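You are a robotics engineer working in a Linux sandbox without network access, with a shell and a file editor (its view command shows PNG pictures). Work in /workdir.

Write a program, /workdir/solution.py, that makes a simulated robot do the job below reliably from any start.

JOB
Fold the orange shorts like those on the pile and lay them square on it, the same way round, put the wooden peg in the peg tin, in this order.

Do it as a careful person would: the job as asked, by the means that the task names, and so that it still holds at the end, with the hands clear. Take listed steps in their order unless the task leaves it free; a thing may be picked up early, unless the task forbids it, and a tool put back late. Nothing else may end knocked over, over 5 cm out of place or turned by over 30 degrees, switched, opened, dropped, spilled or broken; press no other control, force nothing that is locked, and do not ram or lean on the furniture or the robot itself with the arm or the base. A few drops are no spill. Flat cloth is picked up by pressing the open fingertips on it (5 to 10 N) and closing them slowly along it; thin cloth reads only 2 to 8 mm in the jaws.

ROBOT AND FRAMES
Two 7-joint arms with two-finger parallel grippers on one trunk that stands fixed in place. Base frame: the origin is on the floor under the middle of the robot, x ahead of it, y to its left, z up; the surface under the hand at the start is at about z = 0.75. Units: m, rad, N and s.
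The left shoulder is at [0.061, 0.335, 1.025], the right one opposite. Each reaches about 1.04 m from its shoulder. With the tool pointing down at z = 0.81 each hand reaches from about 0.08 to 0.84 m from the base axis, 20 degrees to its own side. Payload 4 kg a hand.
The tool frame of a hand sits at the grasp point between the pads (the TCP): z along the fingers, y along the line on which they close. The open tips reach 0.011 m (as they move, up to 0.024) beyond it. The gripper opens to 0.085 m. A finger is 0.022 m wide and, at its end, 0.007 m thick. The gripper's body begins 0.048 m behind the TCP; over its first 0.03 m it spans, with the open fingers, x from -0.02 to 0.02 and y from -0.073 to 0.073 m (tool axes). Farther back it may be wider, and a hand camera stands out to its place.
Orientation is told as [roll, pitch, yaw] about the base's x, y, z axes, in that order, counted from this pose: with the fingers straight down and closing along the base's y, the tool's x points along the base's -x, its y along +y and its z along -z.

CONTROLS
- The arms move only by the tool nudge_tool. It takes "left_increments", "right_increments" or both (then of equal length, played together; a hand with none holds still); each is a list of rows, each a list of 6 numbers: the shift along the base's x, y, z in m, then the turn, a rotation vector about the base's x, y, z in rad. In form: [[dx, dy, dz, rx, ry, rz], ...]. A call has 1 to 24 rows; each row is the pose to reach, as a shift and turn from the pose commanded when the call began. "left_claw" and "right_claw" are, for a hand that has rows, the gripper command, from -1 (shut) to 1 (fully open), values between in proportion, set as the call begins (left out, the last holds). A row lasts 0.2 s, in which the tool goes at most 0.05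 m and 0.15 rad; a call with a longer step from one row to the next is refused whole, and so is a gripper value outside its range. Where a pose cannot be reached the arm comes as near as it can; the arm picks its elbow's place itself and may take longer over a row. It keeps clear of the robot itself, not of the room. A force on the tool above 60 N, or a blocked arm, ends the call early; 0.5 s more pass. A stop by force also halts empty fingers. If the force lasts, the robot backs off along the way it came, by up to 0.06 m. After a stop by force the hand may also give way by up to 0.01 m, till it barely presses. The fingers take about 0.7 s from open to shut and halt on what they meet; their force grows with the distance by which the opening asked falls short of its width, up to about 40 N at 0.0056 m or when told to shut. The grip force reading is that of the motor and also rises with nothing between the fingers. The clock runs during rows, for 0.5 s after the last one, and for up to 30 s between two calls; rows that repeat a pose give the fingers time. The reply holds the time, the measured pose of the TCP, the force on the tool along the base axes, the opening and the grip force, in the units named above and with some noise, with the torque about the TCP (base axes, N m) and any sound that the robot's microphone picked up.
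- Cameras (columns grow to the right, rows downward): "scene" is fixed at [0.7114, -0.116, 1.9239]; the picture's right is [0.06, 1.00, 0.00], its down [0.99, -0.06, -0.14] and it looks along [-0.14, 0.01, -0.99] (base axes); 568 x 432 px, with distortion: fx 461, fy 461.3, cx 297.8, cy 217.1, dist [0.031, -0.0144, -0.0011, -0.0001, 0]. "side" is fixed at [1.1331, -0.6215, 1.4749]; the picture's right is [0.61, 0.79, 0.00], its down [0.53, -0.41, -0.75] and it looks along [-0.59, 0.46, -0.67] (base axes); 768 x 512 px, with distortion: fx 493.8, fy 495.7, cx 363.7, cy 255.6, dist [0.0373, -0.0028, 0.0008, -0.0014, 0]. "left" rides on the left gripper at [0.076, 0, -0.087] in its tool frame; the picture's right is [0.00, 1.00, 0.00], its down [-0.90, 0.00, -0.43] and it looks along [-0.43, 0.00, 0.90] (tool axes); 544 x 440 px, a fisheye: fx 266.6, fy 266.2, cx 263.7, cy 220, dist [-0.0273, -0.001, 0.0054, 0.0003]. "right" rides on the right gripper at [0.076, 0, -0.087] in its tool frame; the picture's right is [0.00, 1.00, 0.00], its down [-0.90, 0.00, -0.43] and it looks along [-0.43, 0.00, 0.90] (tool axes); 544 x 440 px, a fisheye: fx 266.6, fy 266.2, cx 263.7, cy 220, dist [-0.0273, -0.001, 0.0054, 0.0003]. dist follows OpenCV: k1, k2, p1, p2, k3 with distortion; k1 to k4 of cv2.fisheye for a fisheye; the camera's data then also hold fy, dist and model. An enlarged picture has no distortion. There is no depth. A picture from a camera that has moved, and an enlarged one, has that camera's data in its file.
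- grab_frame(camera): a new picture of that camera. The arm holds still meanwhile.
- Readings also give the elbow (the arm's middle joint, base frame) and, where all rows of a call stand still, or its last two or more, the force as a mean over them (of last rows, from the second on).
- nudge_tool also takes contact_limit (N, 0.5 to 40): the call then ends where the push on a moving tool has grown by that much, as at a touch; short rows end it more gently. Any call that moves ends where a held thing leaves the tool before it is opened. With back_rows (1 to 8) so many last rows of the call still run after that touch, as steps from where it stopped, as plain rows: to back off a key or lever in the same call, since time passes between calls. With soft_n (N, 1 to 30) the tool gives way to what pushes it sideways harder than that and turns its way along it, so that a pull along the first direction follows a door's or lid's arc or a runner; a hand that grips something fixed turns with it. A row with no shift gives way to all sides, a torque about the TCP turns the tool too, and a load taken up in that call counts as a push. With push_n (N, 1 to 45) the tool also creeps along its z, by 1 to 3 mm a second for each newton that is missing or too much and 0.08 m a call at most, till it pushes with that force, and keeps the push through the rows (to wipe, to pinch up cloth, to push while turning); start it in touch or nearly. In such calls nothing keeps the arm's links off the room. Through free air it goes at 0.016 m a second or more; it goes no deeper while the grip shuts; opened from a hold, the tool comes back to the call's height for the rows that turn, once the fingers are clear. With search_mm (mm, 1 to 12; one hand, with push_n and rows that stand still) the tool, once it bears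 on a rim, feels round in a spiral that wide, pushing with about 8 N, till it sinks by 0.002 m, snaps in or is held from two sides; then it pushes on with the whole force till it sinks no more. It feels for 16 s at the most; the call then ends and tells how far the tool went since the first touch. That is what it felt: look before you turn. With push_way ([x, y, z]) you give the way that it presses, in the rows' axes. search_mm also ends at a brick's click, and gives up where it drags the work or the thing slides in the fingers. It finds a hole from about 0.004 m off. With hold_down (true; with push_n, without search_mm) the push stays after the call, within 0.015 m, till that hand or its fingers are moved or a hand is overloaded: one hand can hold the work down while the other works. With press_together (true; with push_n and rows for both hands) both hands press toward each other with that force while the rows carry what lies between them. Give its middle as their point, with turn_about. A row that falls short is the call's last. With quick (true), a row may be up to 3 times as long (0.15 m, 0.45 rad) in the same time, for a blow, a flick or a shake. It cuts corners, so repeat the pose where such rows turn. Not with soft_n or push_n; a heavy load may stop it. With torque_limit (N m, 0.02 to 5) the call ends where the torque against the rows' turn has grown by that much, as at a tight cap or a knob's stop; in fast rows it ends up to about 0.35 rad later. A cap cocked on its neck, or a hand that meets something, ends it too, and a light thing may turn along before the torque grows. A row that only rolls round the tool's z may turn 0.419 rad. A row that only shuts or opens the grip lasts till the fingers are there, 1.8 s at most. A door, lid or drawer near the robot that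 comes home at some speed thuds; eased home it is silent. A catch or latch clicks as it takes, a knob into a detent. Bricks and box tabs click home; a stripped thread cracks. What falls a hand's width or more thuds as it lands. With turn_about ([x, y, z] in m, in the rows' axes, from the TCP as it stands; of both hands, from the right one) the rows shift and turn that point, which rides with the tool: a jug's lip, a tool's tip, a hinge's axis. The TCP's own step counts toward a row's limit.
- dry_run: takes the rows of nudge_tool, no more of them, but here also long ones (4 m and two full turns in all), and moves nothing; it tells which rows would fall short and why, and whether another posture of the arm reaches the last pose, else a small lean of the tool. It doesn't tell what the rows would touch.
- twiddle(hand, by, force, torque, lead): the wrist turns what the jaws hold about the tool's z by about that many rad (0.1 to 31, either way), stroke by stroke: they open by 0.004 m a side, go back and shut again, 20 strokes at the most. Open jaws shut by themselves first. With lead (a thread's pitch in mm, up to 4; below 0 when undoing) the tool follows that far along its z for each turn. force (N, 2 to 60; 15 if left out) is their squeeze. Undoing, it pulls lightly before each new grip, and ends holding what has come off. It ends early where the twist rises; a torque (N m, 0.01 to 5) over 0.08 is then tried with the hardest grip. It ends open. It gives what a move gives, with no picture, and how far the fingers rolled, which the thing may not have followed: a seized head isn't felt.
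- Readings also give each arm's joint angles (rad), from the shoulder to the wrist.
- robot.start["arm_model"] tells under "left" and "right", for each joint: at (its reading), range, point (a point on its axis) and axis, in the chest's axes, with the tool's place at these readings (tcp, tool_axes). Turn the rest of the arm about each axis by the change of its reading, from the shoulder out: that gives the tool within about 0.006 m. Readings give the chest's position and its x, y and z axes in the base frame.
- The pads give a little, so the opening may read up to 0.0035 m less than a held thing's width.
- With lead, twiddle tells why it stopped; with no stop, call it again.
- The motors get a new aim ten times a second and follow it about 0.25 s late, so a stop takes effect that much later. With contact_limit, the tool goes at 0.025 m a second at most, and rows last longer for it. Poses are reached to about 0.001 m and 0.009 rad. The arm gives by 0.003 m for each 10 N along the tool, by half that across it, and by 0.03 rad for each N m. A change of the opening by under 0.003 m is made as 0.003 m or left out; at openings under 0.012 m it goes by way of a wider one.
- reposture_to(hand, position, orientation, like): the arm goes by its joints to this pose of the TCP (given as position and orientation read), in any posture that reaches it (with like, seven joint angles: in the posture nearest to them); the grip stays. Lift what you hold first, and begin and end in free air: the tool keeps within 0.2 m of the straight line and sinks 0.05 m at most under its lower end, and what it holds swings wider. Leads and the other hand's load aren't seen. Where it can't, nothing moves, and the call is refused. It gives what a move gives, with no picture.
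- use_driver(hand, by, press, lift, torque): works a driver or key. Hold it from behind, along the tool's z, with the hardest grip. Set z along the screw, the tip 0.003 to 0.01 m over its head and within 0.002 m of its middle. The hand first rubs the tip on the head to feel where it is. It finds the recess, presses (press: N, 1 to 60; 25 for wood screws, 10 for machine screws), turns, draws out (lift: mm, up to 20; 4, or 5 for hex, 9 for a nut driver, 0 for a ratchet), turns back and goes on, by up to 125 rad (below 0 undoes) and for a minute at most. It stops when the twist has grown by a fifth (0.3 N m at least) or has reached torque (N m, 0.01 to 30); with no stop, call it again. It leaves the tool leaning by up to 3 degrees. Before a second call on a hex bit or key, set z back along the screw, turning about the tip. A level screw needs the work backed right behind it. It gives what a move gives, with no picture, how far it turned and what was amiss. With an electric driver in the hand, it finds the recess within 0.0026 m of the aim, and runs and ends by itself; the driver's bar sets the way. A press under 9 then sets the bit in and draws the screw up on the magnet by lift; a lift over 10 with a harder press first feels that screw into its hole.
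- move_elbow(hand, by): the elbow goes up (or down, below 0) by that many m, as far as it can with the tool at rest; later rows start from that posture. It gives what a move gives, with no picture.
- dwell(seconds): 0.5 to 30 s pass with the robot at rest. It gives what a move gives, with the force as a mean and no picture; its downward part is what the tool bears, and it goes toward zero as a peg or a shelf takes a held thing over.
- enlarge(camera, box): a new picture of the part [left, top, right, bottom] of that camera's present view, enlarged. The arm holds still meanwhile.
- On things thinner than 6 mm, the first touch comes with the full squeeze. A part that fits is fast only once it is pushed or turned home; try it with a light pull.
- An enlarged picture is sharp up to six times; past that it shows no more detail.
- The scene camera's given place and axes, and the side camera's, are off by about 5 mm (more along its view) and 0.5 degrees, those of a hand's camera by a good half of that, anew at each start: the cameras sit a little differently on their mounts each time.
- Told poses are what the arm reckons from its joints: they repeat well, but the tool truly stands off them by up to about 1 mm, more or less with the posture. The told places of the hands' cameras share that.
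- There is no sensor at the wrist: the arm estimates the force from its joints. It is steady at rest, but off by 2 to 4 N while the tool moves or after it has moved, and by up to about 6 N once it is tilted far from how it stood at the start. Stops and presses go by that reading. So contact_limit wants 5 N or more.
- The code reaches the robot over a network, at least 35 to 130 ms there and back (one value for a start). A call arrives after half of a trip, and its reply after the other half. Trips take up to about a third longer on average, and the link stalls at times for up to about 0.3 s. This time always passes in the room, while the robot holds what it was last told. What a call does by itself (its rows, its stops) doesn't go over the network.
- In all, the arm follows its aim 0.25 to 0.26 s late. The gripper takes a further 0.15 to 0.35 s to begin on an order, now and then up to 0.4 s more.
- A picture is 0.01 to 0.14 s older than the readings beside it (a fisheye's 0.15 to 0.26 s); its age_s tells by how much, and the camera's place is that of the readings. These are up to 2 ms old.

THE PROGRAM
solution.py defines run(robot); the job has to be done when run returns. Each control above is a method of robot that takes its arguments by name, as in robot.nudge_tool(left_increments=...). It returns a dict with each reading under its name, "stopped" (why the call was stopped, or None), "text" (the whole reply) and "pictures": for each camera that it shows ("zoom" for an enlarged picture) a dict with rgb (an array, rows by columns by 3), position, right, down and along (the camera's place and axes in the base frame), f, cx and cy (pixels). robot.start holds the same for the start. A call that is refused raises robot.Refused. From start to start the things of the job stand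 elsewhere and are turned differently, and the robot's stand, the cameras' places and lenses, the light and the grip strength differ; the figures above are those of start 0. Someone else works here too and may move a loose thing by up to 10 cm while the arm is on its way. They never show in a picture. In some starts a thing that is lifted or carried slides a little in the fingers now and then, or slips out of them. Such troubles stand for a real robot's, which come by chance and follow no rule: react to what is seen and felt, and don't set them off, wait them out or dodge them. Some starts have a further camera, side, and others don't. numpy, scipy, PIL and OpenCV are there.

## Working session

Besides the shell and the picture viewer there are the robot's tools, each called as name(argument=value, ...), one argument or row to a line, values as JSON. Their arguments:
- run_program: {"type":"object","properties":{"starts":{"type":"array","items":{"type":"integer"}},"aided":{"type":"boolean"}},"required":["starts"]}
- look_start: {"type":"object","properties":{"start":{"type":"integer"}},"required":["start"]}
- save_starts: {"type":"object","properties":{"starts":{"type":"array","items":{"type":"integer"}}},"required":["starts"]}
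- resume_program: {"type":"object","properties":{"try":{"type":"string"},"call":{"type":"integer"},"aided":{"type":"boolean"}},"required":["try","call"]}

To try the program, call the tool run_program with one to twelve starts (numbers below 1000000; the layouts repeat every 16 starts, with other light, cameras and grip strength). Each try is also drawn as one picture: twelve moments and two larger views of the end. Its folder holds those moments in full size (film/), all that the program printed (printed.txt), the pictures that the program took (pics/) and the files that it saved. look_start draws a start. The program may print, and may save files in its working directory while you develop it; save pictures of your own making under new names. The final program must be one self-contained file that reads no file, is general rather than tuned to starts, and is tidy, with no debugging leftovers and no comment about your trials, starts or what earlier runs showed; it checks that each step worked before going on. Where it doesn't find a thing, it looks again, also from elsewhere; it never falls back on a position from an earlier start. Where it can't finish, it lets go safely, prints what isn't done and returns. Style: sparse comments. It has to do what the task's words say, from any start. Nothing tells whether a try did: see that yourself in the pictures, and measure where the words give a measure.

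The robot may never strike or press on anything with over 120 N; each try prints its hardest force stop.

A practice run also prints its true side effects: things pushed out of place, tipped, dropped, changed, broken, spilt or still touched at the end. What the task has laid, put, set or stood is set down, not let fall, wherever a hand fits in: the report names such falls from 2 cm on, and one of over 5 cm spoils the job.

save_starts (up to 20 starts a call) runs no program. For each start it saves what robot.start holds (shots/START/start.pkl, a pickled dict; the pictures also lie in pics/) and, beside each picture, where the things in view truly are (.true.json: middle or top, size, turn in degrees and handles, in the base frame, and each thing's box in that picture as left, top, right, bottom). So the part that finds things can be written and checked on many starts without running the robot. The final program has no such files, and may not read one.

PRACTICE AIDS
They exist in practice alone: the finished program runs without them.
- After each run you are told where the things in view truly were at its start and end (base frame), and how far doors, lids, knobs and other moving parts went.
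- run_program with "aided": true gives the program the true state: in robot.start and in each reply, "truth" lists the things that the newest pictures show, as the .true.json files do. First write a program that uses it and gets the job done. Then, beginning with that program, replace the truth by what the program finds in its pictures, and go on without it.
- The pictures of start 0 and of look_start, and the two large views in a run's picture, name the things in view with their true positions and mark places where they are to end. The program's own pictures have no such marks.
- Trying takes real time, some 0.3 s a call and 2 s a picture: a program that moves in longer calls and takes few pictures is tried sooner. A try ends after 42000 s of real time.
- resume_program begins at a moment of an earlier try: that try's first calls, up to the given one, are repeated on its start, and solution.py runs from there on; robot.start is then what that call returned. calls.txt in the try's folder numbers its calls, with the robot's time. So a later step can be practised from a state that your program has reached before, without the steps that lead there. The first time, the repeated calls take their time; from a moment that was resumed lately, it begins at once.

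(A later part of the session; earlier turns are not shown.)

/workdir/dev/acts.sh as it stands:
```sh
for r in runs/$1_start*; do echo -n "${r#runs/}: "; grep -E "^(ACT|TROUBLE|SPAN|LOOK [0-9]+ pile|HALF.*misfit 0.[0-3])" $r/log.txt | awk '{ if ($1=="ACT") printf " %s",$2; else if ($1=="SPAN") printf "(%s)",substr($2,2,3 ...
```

run_program(
  starts=[5000,5011,5014,5020,5024,5034,49,50,52,55,56,58],
  aided=true,
)

```text
start 5000: the program ran to its end; ended at 309 s after 149 calls; force stops 0; side effects: none; picture: runs/025_start5000/film.png
truly, at the start (base frame, m): orange walking shorts middle [0.473, -0.047, 0.782], its own corners (two of the hem, then the upper outer ends) [[0.418, -0.026, 0.751], [0.435, -0.155, 0.751], [0.553, -0.167, 0.752], [0.569, -0.016, 0.753]], the middle of its top edge [0.498, -0.124, 0.752], 18% lying open; wooden peg middle [0.449, 0.346, 0.755], turned -137.0 degrees; peg tin top [0.337, 0.234, 0.754], turned -95.0 degrees; peg tin middle [0.337, 0.234, 0.765], turned -95.0 degrees
truly, at the end (base frame, m): orange walking shorts middle [0.517, -0.379, 0.793], its own corners (two of the hem, then the upper outer ends) [[0.605, -0.515, 0.783], [0.579, -0.537, 0.786], [0.665, -0.399, 0.796], [0.673, -0.424, 0.787]], the middle of its top edge [0.648, -0.24, 0.787], 30% lying open; wooden peg middle [0.337, 0.234, 0.759], turned 84.0 degrees; peg tin top [0.337, 0.234, 0.754], turned -95.0 degrees; peg tin middle [0.337, 0.234, 0.765], turned -95.0 degrees; folded shorts middle [0.527, -0.39, 0.774], turned -87.0 degrees; folded shorts middle [0.51, -0.403, 0.758], turned -89.0 degrees

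start 5011: the program ran to its end; ended at 268 s after 134 calls; force stops 0; side effects: none; picture: runs/025_start5011/film.png
truly, at the start (base frame, m): orange walking shorts middle [0.755, -0.339, 0.778], its own corners (two of the hem, then the upper outer ends) [[0.794, -0.356, 0.751], [0.775, -0.265, 0.751], [0.787, -0.25, 0.794], [0.825, -0.373, 0.76]], the middle of its top edge [0.753, -0.255, 0.801], 22% lying open; wooden peg middle [0.512, 0.465, 0.755], turned -6.0 degrees; peg tin top [0.322, 0.395, 0.754], turned -94.0 degrees; folded shorts middle [0.423, -0.332, 0.774], turned -90.0 degrees; folded shorts middle [0.404, -0.345, 0.758], turned -93.0 degrees; peg tin middle [0.322, 0.395, 0.765], turned -94.0 degrees
truly, at the end (base frame, m): orange walking shorts middle [0.41, -0.317, 0.792], its own corners (two of the hem, then the upper outer ends) [[0.484, -0.478, 0.795], [0.452, -0.453, 0.783], [0.553, -0.372, 0.804], [0.55, -0.383, 0.786]], the middle of its top edge [0.564, -0.2, 0.787], 30% lying open; wooden peg middle [0.323, 0.392, 0.759], turned 84.0 degrees; peg tin top [0.322, 0.395, 0.754], turned -94.0 degrees; peg tin middle [0.322, 0.395, 0.765], turned -94.0 degrees; folded shorts middle [0.423, -0.332, 0.774], turned -90.0 degrees; folded shorts middle [0.404, -0.345, 0.758], turned -93.0 degrees

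start 5014: the program ran to its end; ended at 815 s after 382 calls; force stops 0; side effects: none; picture: runs/025_start5014/film.png
truly, at the start (base frame, m): orange walking shorts middle [0.537, -0.124, 0.782], its own corners (two of the hem, then the upper outer ends) [[0.592, -0.144, 0.751], [0.575, -0.015, 0.751], [0.457, -0.003, 0.752], [0.441, -0.154, 0.753]], the middle of its top edge [0.512, -0.047, 0.752], 18% lying open; wooden peg middle [0.587, 0.269, 0.755], turned -84.0 degrees; peg tin top [0.45, 0.227, 0.754], turned -80.0 degrees; peg tin middle [0.45, 0.227, 0.765], turned -80.0 degrees
truly, at the end (base frame, m): orange walking shorts middle [0.515, -0.485, 0.794], its own corners (two of the hem, then the upper outer ends) [[0.614, -0.611, 0.796], [0.619, -0.595, 0.813], [0.667, -0.461, 0.785], [0.665, -0.486, 0.793]], the middle of its top edge [0.606, -0.329, 0.821], 30% lying open; wooden peg middle [0.451, 0.228, 0.759], turned -81.0 degrees; peg tin top [0.45, 0.227, 0.754], turned -80.0 degrees; peg tin middle [0.45, 0.227, 0.765], turned -80.0 degrees; folded shorts middle [0.535, -0.498, 0.774], turned -71.0 degrees; folded shorts middle [0.517, -0.504, 0.758], turned -74.0 degrees

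start 5020: the program ran to its end; ended at 907 s after 429 calls; force stops 0; side effects: none; picture: runs/025_start5020/film.png
truly, at the start (base frame, m): orange walking shorts middle [0.797, -0.472, 0.778], its own corners (two of the hem, then the upper outer ends) [[0.832, -0.498, 0.751], [0.832, -0.405, 0.751], [0.847, -0.392, 0.794], [0.859, -0.52, 0.76]], the middle of its top edge [0.813, -0.39, 0.801], 22% lying open; wooden peg middle [0.495, 0.282, 0.755], turned -28.0 degrees; peg tin top [0.353, 0.233, 0.754], turned -104.0 degrees; folded shorts middle [0.483, -0.467, 0.774], turned -89.0 degrees; folded shorts middle [0.464, -0.481, 0.758], turned -92.0 degrees; peg tin middle [0.353, 0.233, 0.765], turned -104.0 degrees
truly, at the end (base frame, m): orange walking shorts middle [0.43, -0.446, 0.793], its own corners (two of the hem, then the upper outer ends) [[0.489, -0.601, 0.787], [0.47, -0.591, 0.795], [0.568, -0.508, 0.805], [0.579, -0.487, 0.794]], the middle of its top edge [0.583, -0.318, 0.795], 29% lying open; wooden peg middle [0.352, 0.233, 0.759], turned -104.0 degrees; peg tin top [0.353, 0.233, 0.754], turned -104.0 degrees; peg tin middle [0.353, 0.233, 0.765], turned -104.0 degrees; folded shorts middle [0.44, -0.462, 0.774], turned -94.0 degrees; folded shorts middle [0.443, -0.479, 0.758], turned -92.0 degrees

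start 5024: the program ran to its end; ended at 277 s after 134 calls; force stops 0; side effects: none; picture: runs/025_start5024/film.png
truly, at the start (base frame, m): orange walking shorts middle [0.82, -0.479, 0.778], its own corners (two of the hem, then the upper outer ends) [[0.859, -0.497, 0.751], [0.842, -0.406, 0.751], [0.854, -0.391, 0.794], [0.89, -0.514, 0.76]], the middle of its top edge [0.82, -0.395, 0.801], 22% lying open; wooden peg middle [0.573, 0.29, 0.755], turned 28.0 degrees; peg tin top [0.43, 0.338, 0.754], turned 90.0 degrees; folded shorts middle [0.483, -0.472, 0.774], turned -93.0 degrees; folded shorts middle [0.463, -0.481, 0.758], turned -95.0 degrees; peg tin middle [0.43, 0.338, 0.765], turned 90.0 degrees
truly, at the end (base frame, m): orange walking shorts middle [0.472, -0.457, 0.792], its own corners (two of the hem, then the upper outer ends) [[0.538, -0.616, 0.811], [0.515, -0.624, 0.792], [0.612, -0.5, 0.812], [0.62, -0.505, 0.795]], the middle of its top edge [0.622, -0.33, 0.788], 30% lying open; wooden peg middle [0.431, 0.339, 0.759], turned 89.0 degrees; peg tin top [0.43, 0.338, 0.754], turned 90.0 degrees; peg tin middle [0.43, 0.338, 0.765], turned 90.0 degrees; folded shorts middle [0.483, -0.472, 0.774], turned -93.0 degrees; folded shorts middle [0.463, -0.481, 0.758], turned -95.0 degrees

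start 5034: the program ran to its end; ended at 634 s after 303 calls; force stops 0; side effects: none; picture: runs/025_start5034/film.png
truly, at the start (base frame, m): orange walking shorts middle [0.487, -0.124, 0.782], its own corners (two of the hem, then the upper outer ends) [[0.542, -0.144, 0.751], [0.525, -0.015, 0.751], [0.407, -0.003, 0.752], [0.391, -0.154, 0.753]], the middle of its top edge [0.462, -0.047, 0.752], 18% lying open; wooden peg middle [0.481, 0.279, 0.755], turned 61.0 degrees; peg tin top [0.346, 0.193, 0.754], turned -119.0 degrees; peg tin middle [0.346, 0.193, 0.765], turned -119.0 degrees
truly, at the end (base frame, m): orange walking shorts middle [0.465, -0.47, 0.792], its own corners (two of the hem, then the upper outer ends) [[0.474, -0.637, 0.783], [0.49, -0.65, 0.784], [0.602, -0.55, 0.785], [0.587, -0.547, 0.796]], the middle of its top edge [0.638, -0.375, 0.806], 30% lying open; wooden peg middle [0.344, 0.192, 0.759], turned 62.0 degrees; peg tin top [0.346, 0.193, 0.754], turned -119.0 degrees; peg tin middle [0.346, 0.193, 0.765], turned -119.0 degrees; folded shorts middle [0.471, -0.492, 0.774], turned -106.0 degrees; folded shorts middle [0.458, -0.488, 0.758], turned -109.0 degrees

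start 49: the program ran to its end; ended at 696 s after 324 calls; force stops 0; side effects: none; picture: runs/025_start49/film.png
truly, at the start (base frame, m): orange walking shorts middle [0.473, 0.053, 0.782], its own corners (two of the hem, then the upper outer ends) [[0.418, 0.074, 0.751], [0.435, -0.055, 0.751], [0.553, -0.067, 0.752], [0.569, 0.084, 0.753]], the middle of its top edge [0.498, -0.024, 0.752], 18% lying open; wooden peg middle [0.506, 0.394, 0.755], turned 15.0 degrees; peg tin top [0.344, 0.449, 0.754], turned -73.0 degrees; peg tin middle [0.344, 0.449, 0.765], turned -73.0 degrees
truly, at the end (base frame, m): orange walking shorts middle [0.472, -0.33, 0.793], its own corners (two of the hem, then the upper outer ends) [[0.583, -0.449, 0.783], [0.602, -0.448, 0.796], [0.624, -0.309, 0.79], [0.63, -0.334, 0.801]], the middle of its top edge [0.559, -0.157, 0.818], 31% lying open; wooden peg middle [0.344, 0.446, 0.759], turned 106.0 degrees; peg tin top [0.344, 0.449, 0.754], turned -73.0 degrees; peg tin middle [0.344, 0.449, 0.765], turned -73.0 degrees; folded shorts middle [0.492, -0.346, 0.774], turned -70.0 degrees; folded shorts middle [0.473, -0.352, 0.758], turned -73.0 degrees

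start 50: the program ran to its end; ended at 677 s after 324 calls; force stops 0; side effects: none; picture: runs/025_start50/film.png
truly, at the start (base frame, m): orange walking shorts middle [0.754, -0.431, 0.778], its own corners (two of the hem, then the upper outer ends) [[0.79, -0.455, 0.751], [0.785, -0.362, 0.751], [0.8, -0.349, 0.794], [0.818, -0.476, 0.76]], the middle of its top edge [0.766, -0.349, 0.801], 22% lying open; wooden peg middle [0.521, 0.345, 0.755], turned -44.0 degrees; peg tin top [0.323, 0.295, 0.754], turned -57.0 degrees; folded shorts middle [0.422, -0.451, 0.774], turned -89.0 degrees; folded shorts middle [0.404, -0.466, 0.758], turned -91.0 degrees; peg tin middle [0.323, 0.295, 0.765], turned -57.0 degrees
truly, at the end (base frame, m): orange walking shorts middle [0.409, -0.434, 0.793], its own corners (two of the hem, then the upper outer ends) [[0.468, -0.597, 0.783], [0.474, -0.591, 0.796], [0.569, -0.472, 0.799], [0.537, -0.449, 0.796]], the middle of its top edge [0.55, -0.299, 0.808], 31% lying open; wooden peg middle [0.323, 0.297, 0.759], turned -56.0 degrees; peg tin top [0.323, 0.295, 0.754], turned -57.0 degrees; peg tin middle [0.323, 0.295, 0.765], turned -57.0 degrees; folded shorts middle [0.422, -0.451, 0.774], turned -89.0 degrees; folded shorts middle [0.404, -0.466, 0.758], turned -91.0 degrees

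start 52: the program ran to its end; ended at 763 s after 361 calls; force stops 0; side effects: none; picture: runs/025_start52/film.png
truly, at the start (base frame, m): orange walking shorts middle [0.537, 0.026, 0.782], its own corners (two of the hem, then the upper outer ends) [[0.592, 0.006, 0.751], [0.575, 0.135, 0.751], [0.457, 0.147, 0.752], [0.441, -0.004, 0.753]], the middle of its top edge [0.512, 0.103, 0.752], 18% lying open; wooden peg middle [0.572, 0.423, 0.755], turned -163.0 degrees; peg tin top [0.39, 0.439, 0.754], turned -64.0 degrees; peg tin middle [0.39, 0.439, 0.765], turned -64.0 degrees; folded shorts middle [0.535, -0.295, 0.774], turned -91.0 degrees; folded shorts middle [0.515, -0.308, 0.758], turned -93.0 degrees
truly, at the end (base frame, m): orange walking shorts middle [0.518, -0.285, 0.793], its own corners (two of the hem, then the upper outer ends) [[0.573, -0.447, 0.784], [0.589, -0.44, 0.791], [0.677, -0.329, 0.793], [0.652, -0.339, 0.79]], the middle of its top edge [0.668, -0.156, 0.814], 31% lying open; wooden peg middle [0.389, 0.443, 0.759], turned 118.0 degrees; peg tin top [0.39, 0.439, 0.754], turned -64.0 degrees; peg tin middle [0.39, 0.439, 0.765], turned -64.0 degrees; folded shorts middle [0.535, -0.295, 0.774], turned -90.0 degrees

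start 55: the program ran to its end; ended at 1111 s after 503 calls; force stops 0; side effects: none; picture: runs/025_start55/film.png
truly, at the start (base frame, m): orange walking shorts middle [0.523, 0.103, 0.782], its own corners (two of the hem, then the upper outer ends) [[0.468, 0.124, 0.751], [0.485, -0.005, 0.751], [0.603, -0.017, 0.752], [0.619, 0.134, 0.753]], the middle of its top edge [0.548, 0.026, 0.752], 18% lying open; wooden peg middle [0.578, 0.468, 0.755], turned 113.0 degrees; peg tin top [0.415, 0.381, 0.754], turned -104.0 degrees; peg tin middle [0.415, 0.381, 0.765], turned -104.0 degrees
truly, at the end (base frame, m): orange walking shorts middle [0.597, -0.278, 0.795], its own corners (two of the hem, then the upper outer ends) [[0.612, -0.412, 0.788], [0.644, -0.454, 0.78], [0.743, -0.333, 0.784], [0.725, -0.35, 0.787]], the middle of its top edge [0.756, -0.182, 0.822], 30% lying open; wooden peg middle [0.414, 0.381, 0.759], turned -105.0 degrees; peg tin top [0.415, 0.381, 0.754], turned -104.0 degrees; peg tin middle [0.415, 0.381, 0.765], turned -104.0 degrees
Not done: the shorts are not folded on the pile: they would not lie flat and square.

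start 56: the program ran to its end; ended at 737 s after 353 calls; force stops 0; side effects: none; picture: runs/025_start56/film.png
truly, at the start (base frame, m): orange walking shorts middle [0.473, -0.047, 0.782], its own corners (two of the hem, then the upper outer ends) [[0.418, -0.026, 0.751], [0.435, -0.155, 0.751], [0.553, -0.167, 0.752], [0.569, -0.016, 0.753]], the middle of its top edge [0.498, -0.124, 0.752], 18% lying open; wooden peg middle [0.449, 0.346, 0.755], turned -137.0 degrees; peg tin top [0.337, 0.234, 0.754], turned -95.0 degrees; peg tin middle [0.337, 0.234, 0.765], turned -95.0 degrees
truly, at the end (base frame, m): orange walking shorts middle [0.518, -0.375, 0.794], its own corners (two of the hem, then the upper outer ends) [[0.603, -0.523, 0.79], [0.572, -0.533, 0.795], [0.662, -0.421, 0.813], [0.657, -0.419, 0.794]], the middle of its top edge [0.656, -0.245, 0.789], 28% lying open; wooden peg middle [0.335, 0.232, 0.759], turned 85.0 degrees; peg tin top [0.337, 0.234, 0.754], turned -95.0 degrees; peg tin middle [0.337, 0.234, 0.765], turned -95.0 degrees; folded shorts middle [0.527, -0.39, 0.774], turned -87.0 degrees; folded shorts middle [0.51, -0.403, 0.758], turned -89.0 degrees
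Not done: the shorts are not folded on the pile: they would not lie flat and square.

start 58: the program ran to its end; ended at 317 s after 158 calls; force stops 0; side effects: none; picture: runs/025_start58/film.png
truly, at the start (base frame, m): orange walking shorts middle [0.487, -0.124, 0.782], its own corners (two of the hem, then the upper outer ends) [[0.542, -0.144, 0.751], [0.525, -0.015, 0.751], [0.407, -0.003, 0.752], [0.391, -0.154, 0.753]], the middle of its top edge [0.462, -0.047, 0.752], 18% lying open; wooden peg middle [0.481, 0.279, 0.755], turned 61.0 degrees; peg tin top [0.346, 0.193, 0.754], turned -119.0 degrees; peg tin middle [0.346, 0.193, 0.765], turned -119.0 degrees; folded shorts middle [0.471, -0.492, 0.774], turned -106.0 degrees; folded shorts middle [0.458, -0.488, 0.758], turned -109.0 degrees
truly, at the end (base frame, m): orange walking shorts middle [0.467, -0.469, 0.793], its own corners (two of the hem, then the upper outer ends) [[0.466, -0.643, 0.784], [0.508, -0.629, 0.796], [0.601, -0.548, 0.782], [0.591, -0.557, 0.799]], the middle of its top edge [0.647, -0.384, 0.807], 31% lying open; wooden peg middle [0.345, 0.191, 0.759], turned 59.0 degrees; peg tin top [0.346, 0.193, 0.754], turned -119.0 degrees; peg tin middle [0.346, 0.193, 0.765], turned -119.0 degrees; folded shorts middle [0.471, -0.492, 0.774], turned -106.0 degrees; folded shorts middle [0.458, -0.488, 0.758], turned -109.0 degrees
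```

```bash
cd /workdir; bash dev/acts.sh 025; python3 dev/pairs.py 025 230 8 0 32 | cut -c1-170; S="025.5000 025.5011 025.5014 025.5020 025.5024 025.5034 025.49 025.50 025.52 025.55 025.56 025.58"; python3 dev/piles.py 270 7 $S; python3 dev/meas.py $S; grep -H "LOOK.*pile" runs/025_*/log.txt | cut -c10-125; grep -h TROUBLE runs/025_*/log.txt | cut -c1-100 | sort | uniq -c
```

```text
025_start49:  strip ends(.59) ends(.41) ends(.57) strip strip strip ends(.53) ends(.43) ends(.61) strip strip ends(.62) ends T ends(.61) waist(.35) wipe halve [0.17 0.005 0.022] pile <-0.006> T
025_start50:  strip strip ends(.64) waist(.35) wipe halve [0.29 0.018 0.030] strip ends(.62) ends(.69) waist(.35) wipe halve [0.13 0.015 0.017] pile <0.003> strip ends(.65) ends(.69) waist(.35) wipe halve [0.13 0.008 0.023] pile <0.000>
025_start5000:  strip strip ends(.56) ends(.63) waist(.30) wipe halve [0.12 0.009 0.011] pile <-0.006>
025_start5011:  strip strip ends(.61) waist(.35) wipe halve [0.17 0.005 0.020] pile <-0.000>
025_start5014:  strip strip ends(.57) waist(.35) wipe halve [0.24 0.021 0.018] pile <0.009> strip ends(.61) waist(.31) wipe halve [0.27 0.019 0.020] strip [0.31 0.096 0.007] strip strip ends(.50) strip strip ends T ends(.61) waist(.35) wipe halve [0.20 0.014 0.020] pile <-0.004>
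025_start5020:  strip T strip ends(.56) ends(.44) ends(.61) waist(.35) wipe halve [0.11 0.005 0.022] pile <0.005> strip ends(.64) ends(.58) ends(.62) strip ends(.58) ends(.65) waist(.35) wipe halve [0.17 0.020 0.010] pile <0.008> strip ends(.64) waist(.35) wipe halve [0.13 0.012 0.012] pile <-0.001>
025_start5024:  strip strip ends(.60) waist(.35) wipe halve [0.11 0.004 0.012] pile <-0.007>
025_start5034:  strip strip ends(.59) waist(.35) wipe halve [0.23 0.024 0.012] pile <0.012> strip ends(.65) waist(.35) wipe halve [0.29 0.028 0.011] strip ends(.59) waist(.35) wipe halve [0.13 0.003 0.014] pile <-0.004> T
025_start52:  strip strip ends T strip strip ends(.59) ends(.46) ends(.54) strip ends(.60) ends(.63) ends(.57) strip ends(.59) ends T ends(.59) strip ends(.69) waist(.35) wipe halve [0.14 0.012 0.008] pile <-0.005>
025_start55:  strip strip strip ends(.60) ends(.66) waist(.35) wipe halve [0.15 0.014 0.013] pile <0.055> strip ends(.59) ends(.61) waist(.31) halve [0.17 0.018 0.009] pile <0.030> strip ends(.62) T ends(.63) ends(.42) strip ends(.55) ends(.48) ends(.54) strip T strip strip ends(.62) waist(.35) wipe halve [0.21 0.019 0.018] pile <0.005>
025_start56:  strip strip ends(.60) ends(.65) waist(.35) wipe halve [0.19 0.016 0.028] pile <0.007> strip ends(.69) waist(.35) wipe wipe halve [0.20 0.016 0.020] pile <0.009> strip ends(.65) waist(.35) wipe wipe halve [0.20 0.016 0.019] pile <0.004>
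025_start58:  strip strip strip ends(.58) waist(.35) wipe halve [0.14 0.007 0.024] pile <-0.005> T
025_start49 18 nw 1 (0.17, 0.005, 0.022) ['HELD 4.8 4.3', 'RIDGE 4.8 4.3']    at [0.015 0.004] -0.016 gap 0.200 [ 0.33  0.14  0.76  3.08  0.   -0.  ] [ 0.71  0.1   0.76  
025_start50 6 nw 1 (0.29, 0.018, 0.03) ['HELD 5.9 6.9', 'RIDGE 5.3 6.3']    at [0.015 0.004] 0.005 gap 0.209 [0.33 0.   0.77 3.24 0.5  0.05] [0.71 0.04 0.76 3.24 0.2  0.0
025_start50 12 nw 1 (0.13, 0.015, 0.017) ['HELD 6.3 3.6', 'RIDGE 6.3 3.6']    at [0.015 0.004] -0.014 gap 0.201 [ 0.32  0.    0.77  3.11  0.1  -0.  ] [ 0.7  -0.03  0.76  
025_start50 20 nw 1 (0.13, 0.008, 0.023) ['HELD 5.0 4.0', 'RIDGE 4.3 3.6']    at [0.015 0.004] 0.014 gap 0.199 [0.31 0.02 0.77 3.21 0.3  0.02] [0.69 0.05 0.76 3.21 0.1  0
025_start5000 7 nw 1 (0.12, 0.009, 0.011) ['HELD 7.6 4.0', 'RIDGE 7.6 4.0']    at [0.015 0.004] 0.016 gap 0.201 [ 0.43  0.14  0.77  2.99  0.4  -0.06] [ 0.8   0.09  0.77  
025_start5011 6 nw 1 (0.17, 0.005, 0.02) ['HELD 8.1 3.9', 'RIDGE 8.1 3.9']    at [0.015 0.004] 0.006 gap 0.204 [0.33 0.11 0.77 3.19 0.3  0.01] [0.71 0.13 0.76 3.19 0.4  0
025_start5014 6 nw 1 (0.24, 0.021, 0.018) ['HELD 6.4 4.5', 'RIDGE 4.8 4.5']    at [0.018 0.004] 0.013 gap 0.178 [ 0.43 -0.08  0.77  3.26  0.89  0.11] [ 0.81 -0.03  0.76  
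025_start5014 13 nw 1 (0.27, 0.019, 0.02) ['HELD 5.3 3.6', 'RIDGE 5.3 3.6']    at [0.015 0.004] 0.026 gap 0.180 [ 0.42 -0.08  0.77  3.25  0.89  0.1 ] [ 0.81 -0.01  0.76  
025_start5014 24 nw 1 (0.2, 0.014, 0.02) ['HELD 5.9 4.5', 'RIDGE 5.3 4.5']    at [0.018 0.004] -0.003 gap 0.171 [ 0.42 -0.09  0.77  3.3   0.89  0.14] [ 0.8  -0.03  0.76  
025_start5020 8 nw 1 (0.11, 0.005, 0.022) ['HELD 6.4 4.4', 'RIDGE 5.2 3.6']    at [0.021 0.004] -0.007 gap 0.200 [ 0.39 -0.06  0.77  3.2   0.7   0.04] [ 0.77 -0.05  0.76 
025_start5020 20 nw 1 (0.17, 0.02, 0.01) ['HELD 6.4 4.4', 'RIDGE 5.2 4.4']    at [0.018 0.004] -0.009 gap 0.206 [ 0.39 -0.06  0.77  3.13  0.6  -0.  ] [ 0.77 -0.08  0.76  
025_start5020 27 nw 1 (0.13, 0.012, 0.012) ['HELD 8.0 4.0', 'RIDGE 8.0 4.0']    at [0.015 0.004] 0.014 gap 0.201 [ 0.37 -0.06  0.77  3.24  0.8   0.08] [ 0.75 -0.01  0.76 
025_start5024 6 nw 1 (0.11, 0.004, 0.012) ['HELD 8.0 3.9', 'RIDGE 7.1 3.9']    at [0.015 0.004] 0.015 gap 0.202 [ 0.34 -0.01  0.77  3.21  0.5   0.04] [0.72 0.03 0.76 3.21
025_start5034 6 nw 1 (0.23, 0.024, 0.012) ['HELD 6.7 5.9', 'RIDGE 5.1 5.1']    at [0.018 0.004] 0.015 gap 0.180 [ 0.39 -0.08  0.77  3.3   0.89  0.14] [ 0.77 -0.01  0.76  
025_start5034 13 nw 1 (0.29, 0.028, 0.011) ['HELD 6.7 4.3', 'RIDGE 5.9 4.3']    at [0.015 0.004] 0.014 gap 0.182 [ 0.38 -0.08  0.77  3.31  0.89  0.15] [ 0.76 -0.01  0.76 
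025_start5034 18 nw 1 (0.13, 0.003, 0.014) ['HELD 6.5 6.5', 'RIDGE 5.9 4.3']    at [0.015 0.004] 0.003 gap 0.182 [ 0.37 -0.09  0.77  3.31  0.89  0.15] [ 0.76 -0.02  0.76 
025_start52 21 nw 1 (0.14, 0.012, 0.008) ['HELD 4.8 10.3', 'RIDGE 4.8 4.1']    at [0.015 0.004] -0.016 gap 0.200 [0.34 0.11 0.77 3.18 0.2  0.01] [0.72 0.11 0.76 3.18 0.4 
025_start55 8 nw 1 (0.15, 0.014, 0.013) ['HELD 6.5 8.9', 'RIDGE 6.5 6.7']    at [0.018 0.004] 0.02 gap 0.198 [0.39 0.06 0.77 3.26 0.6  0.07] [0.76 0.12 0.77 3.26 0.5  0.0
025_start55 15 nw 1 (0.17, 0.018, 0.009) ['HELD 7.9 7.2', 'RIDGE 7.9 6.0']    at [0.018 0.004] 0.0 gap 0.203 [0.39 0.02 0.77 3.25 0.6  0.07] [0.77 0.06 0.76 3.25 0.4  0.0
025_start55 32 nw 1 (0.21, 0.019, 0.018) ['HELD 6.0 8.4', 'RIDGE 5.6 4.0']    at [0.015 0.004] 0.022 gap 0.200 [0.38 0.06 0.77 3.25 0.6  0.07] [0.76 0.12 0.77 3.25 0.5  0
025_start56 7 nw 1 (0.19, 0.016, 0.028) ['HELD 7.2 6.1', 'RIDGE 6.1 4.0']    at [0.015 0.004] 0.01 gap 0.205 [ 0.41  0.11  0.77  3.02  0.3  -0.04] [ 0.79  0.07  0.77  3.0
025_start56 15 nw 1 (0.2, 0.016, 0.02) ['HELD 6.5 4.0', 'RIDGE 6.1 4.0']    at [0.015 0.004] -0.02 gap 0.211 [ 0.41  0.1   0.77  2.92  0.1  -0.02] [ 0.78 -0.    0.76  2.9
025_start56 23 nw 1 (0.2, 0.016, 0.019) ['HELD 7.2 7.6', 'RIDGE 6.5 4.0']    at [0.015 0.004] 0.013 gap 0.209 [ 0.41  0.11  0.77  3.03  0.4  -0.05] [ 0.79  0.07  0.77  3.
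025_start58 7 nw 1 (0.14, 0.007, 0.024) ['HELD 7.7 5.8', 'RIDGE 7.7 4.8']    at [0.015 0.004] 0.008 gap 0.195 [ 0.37 -0.09  0.77  3.26  0.89  0.11] [ 0.75 -0.04  0.76  3.
          fold_c fold_o waist_c waist_o umax | crease_f crease_n  hem_v  hem_u | W     L    | neck u v | outer corner v
5000.09 [  -1.   -3.  263.  274.  276.   -8.    3. -308.  211.  311.  283.  262.   -9. -302.  817.]
5011.08 [   1.  -12.  274.  270.  274.    2.   -7. -295.  204.  297.  286.  272.  -20. -297.  818.]
5014.08 [  -6.   -6.  267.  281.  281.  -28.   14. -301.  201.  315.  289.  261.    0. -291.  824.]
5014.26 [ -11.   -4.  262.  266.  266.   -6.   -3. -305.  191.  302.  277.  255.  -15. -284.  831.]
5020.10 [   3.    0.  277.  276.  277.  -18.    0. -296.  200.  296.  278.  271.   -5. -289.  824.]
5020.22 [   6.   -5.  267.  253.  267.  -20.  -11. -310.  206.  299.  274.  267.  -14. -295.  824.]
5020.29 [  -4.   -1.  273.  278.  278.  -17.    6. -289.  205.  295.  283.  263.    5. -284.  818.]
5024.08 [   0.   -4.  266.  272.  272.   -1.   10. -300.  199.  310.  277.  264.   -0. -299.  820.]
5034.08 [  11.  -11.  278.  283.  284.  -23.  -11. -310.  193.  299.  296.  279.  -36. -306.  832.]
5034.20 [  -1.   -6.  269.  275.  275.   -4.    9. -301.  203.  310.  282.  262.    7. -299.  817.]
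49.20 [  -4.   -2.  265.  269.  269.    5.    8. -293.  206.  302.  274.  258.    7. -282.  818.]
50.14 [  -7.   -2.  272.  278.  278.    2.   17. -311.  196.  328.  285.  261.    4. -304.  817.]
50.22 [  -3.   -4.  275.  280.  281.   -3.   10. -310.  195.  320.  286.  263.    0. -296.  818.]
52.23 [  -9.  -11.  271.  269.  272.   -6.   -7. -308.  197.  302.  283.  268.  -10. -301.  822.]
55.10 [   8.    3.  344.  297.  344.   -6.   53. -283.  188.  336.  343.  276.    7. -275.  825.]
55.17 [   4.   -8.  294.  289.  313.   -6.   38. -287.  188.  325.  321.  262.   11. -257.  821.]
55.34 [   1.  -13.  276.  270.  276.   -8.    0. -290.  204.  290.  289.  267.   -9. -295.  830.]
56.09 [  -1.    1.  274.  278.  278.  -20.    3. -296.  208.  299.  283.  266.   -2. -295.  830.]
56.17 [   1.    1.  273.  280.  280.  -25.    3. -300.  210.  303.  282.  264.   -7. -302.  828.]
56.25 [  -1.   -3.  275.  273.  276.  -18.   -4. -298.  211.  294.  281.  270.  -15. -297.  826.]
58.09 [   2.   -6.  275.  273.  275.    6.    6. -305.  205.  311.  281.  270.    4. -296.  816.]
mean  [  -1.   -5.  276.  275.  281.  -10.    7. -300.  201.  307.  287.  266.   -5. -293.  823.]
sd    [ 5.  4. 17.  9. 17. 10. 15.  8.  7. 12. 16.  6. 11. 11.  5.]
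start49/log.txt:LOOK 20 pile beyond [ -1. -14.  -2.   5.] short 0.007 out 0.010 excess -0.006 False {'name': 'orange
start50/log.txt:LOOK 14 pile beyond [ 2.  3.  9. 14.] short 0.019 out 0.016 excess 0.003 False {'name': 'orange walk
start50/log.txt:LOOK 22 pile beyond [-1.  2. 11.  4.] short 0.014 out 0.016 excess 0.000 False {'name': 'orange walk
start5000/log.txt:LOOK 9 pile beyond [ 1. -0.  5. -2.] short 0.011 out 0.014 excess -0.006 False {'name': 'orange wa
start5011/log.txt:LOOK 8 pile beyond [  5. -13.   5.  -4.] short 0.010 out 0.011 excess -0.000 False {'name': 'orang
start5014/log.txt:LOOK 8 pile beyond [ 2. -6. 11.  9.] short 0.029 out 0.015 excess 0.009 False {'name': 'orange wal
start5014/log.txt:LOOK 26 pile beyond [ 5. -2. -3. -8.] short 0.016 out 0.014 excess -0.004 False {'name': 'orange w
start5020/log.txt:LOOK 10 pile beyond [ -5. -11.   7.  -5.] short 0.025 out 0.011 excess 0.005 False {'name': 'orang
start5020/log.txt:LOOK 22 pile beyond [  0.   1.  -4. -17.] short 0.028 out 0.014 excess 0.008 True {'name': 'orange
start5020/log.txt:LOOK 29 pile beyond [ -1. -18.   8.   1.] short 0.019 out 0.012 excess -0.001 False {'name': 'oran
start5024/log.txt:LOOK 8 pile beyond [-1. -7.  3.  4.] short 0.012 out 0.013 excess -0.007 False {'name': 'orange wa
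start5034/log.txt:LOOK 8 pile beyond [  5.   3.  14. -16.] short 0.032 out 0.023 excess 0.012 False {'name': 'orange
start5034/log.txt:LOOK 20 pile beyond [ 1. -6.  6.  3.] short 0.016 out 0.009 excess -0.004 False {'name': 'orange w
start52/log.txt:LOOK 23 pile beyond [  4.  -0.   2. -11.] short 0.013 out 0.011 excess -0.005 False {'name': 'orange
start55/log.txt:LOOK 10 pile beyond [ -7. -24.  66.  48.] short 0.022 out 0.066 excess 0.055 False {'name': 'orange 
start55/log.txt:LOOK 17 pile beyond [  3. -20.  41.  32.] short 0.018 out 0.045 excess 0.030 False {'name': 'orange 
start55/log.txt:LOOK 34 pile beyond [  8. -16.   5.  -5.] short 0.012 out 0.011 excess 0.005 False {'name': 'orange 
start56/log.txt:LOOK 9 pile beyond [ -1. -10.   8.  -3.] short 0.027 out 0.014 excess 0.007 False {'name': 'orange w
start56/log.txt:LOOK 17 pile beyond [-3. -7. 10. -2.] short 0.029 out 0.014 excess 0.009 False {'name': 'orange walk
start56/log.txt:LOOK 25 pile beyond [ -2. -10.   6. -10.] short 0.024 out 0.016 excess 0.004 False {'name': 'orange 
start58/log.txt:LOOK 9 pile beyond [-1. -2.  6.  1.] short 0.015 out 0.012 excess -0.005 False {'name': 'orange walk
      2 TROUBLE stopped in row 14 (right hand): the held thing left the tool; the commanded pose is now the 
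      1 TROUBLE stopped in row 17 (right hand): the held thing left the tool; the commanded pose is now the 
      1 TROUBLE stopped in row 5 (left hand): the held thing left the tool; the commanded pose is now the me
      1 TROUBLE stopped in row 5 (right hand): the held thing left the tool; the commanded pose is now the m
      2 TROUBLE the cloth is not in the fingers
      3 TROUBLE the peg is not in the fingers
```

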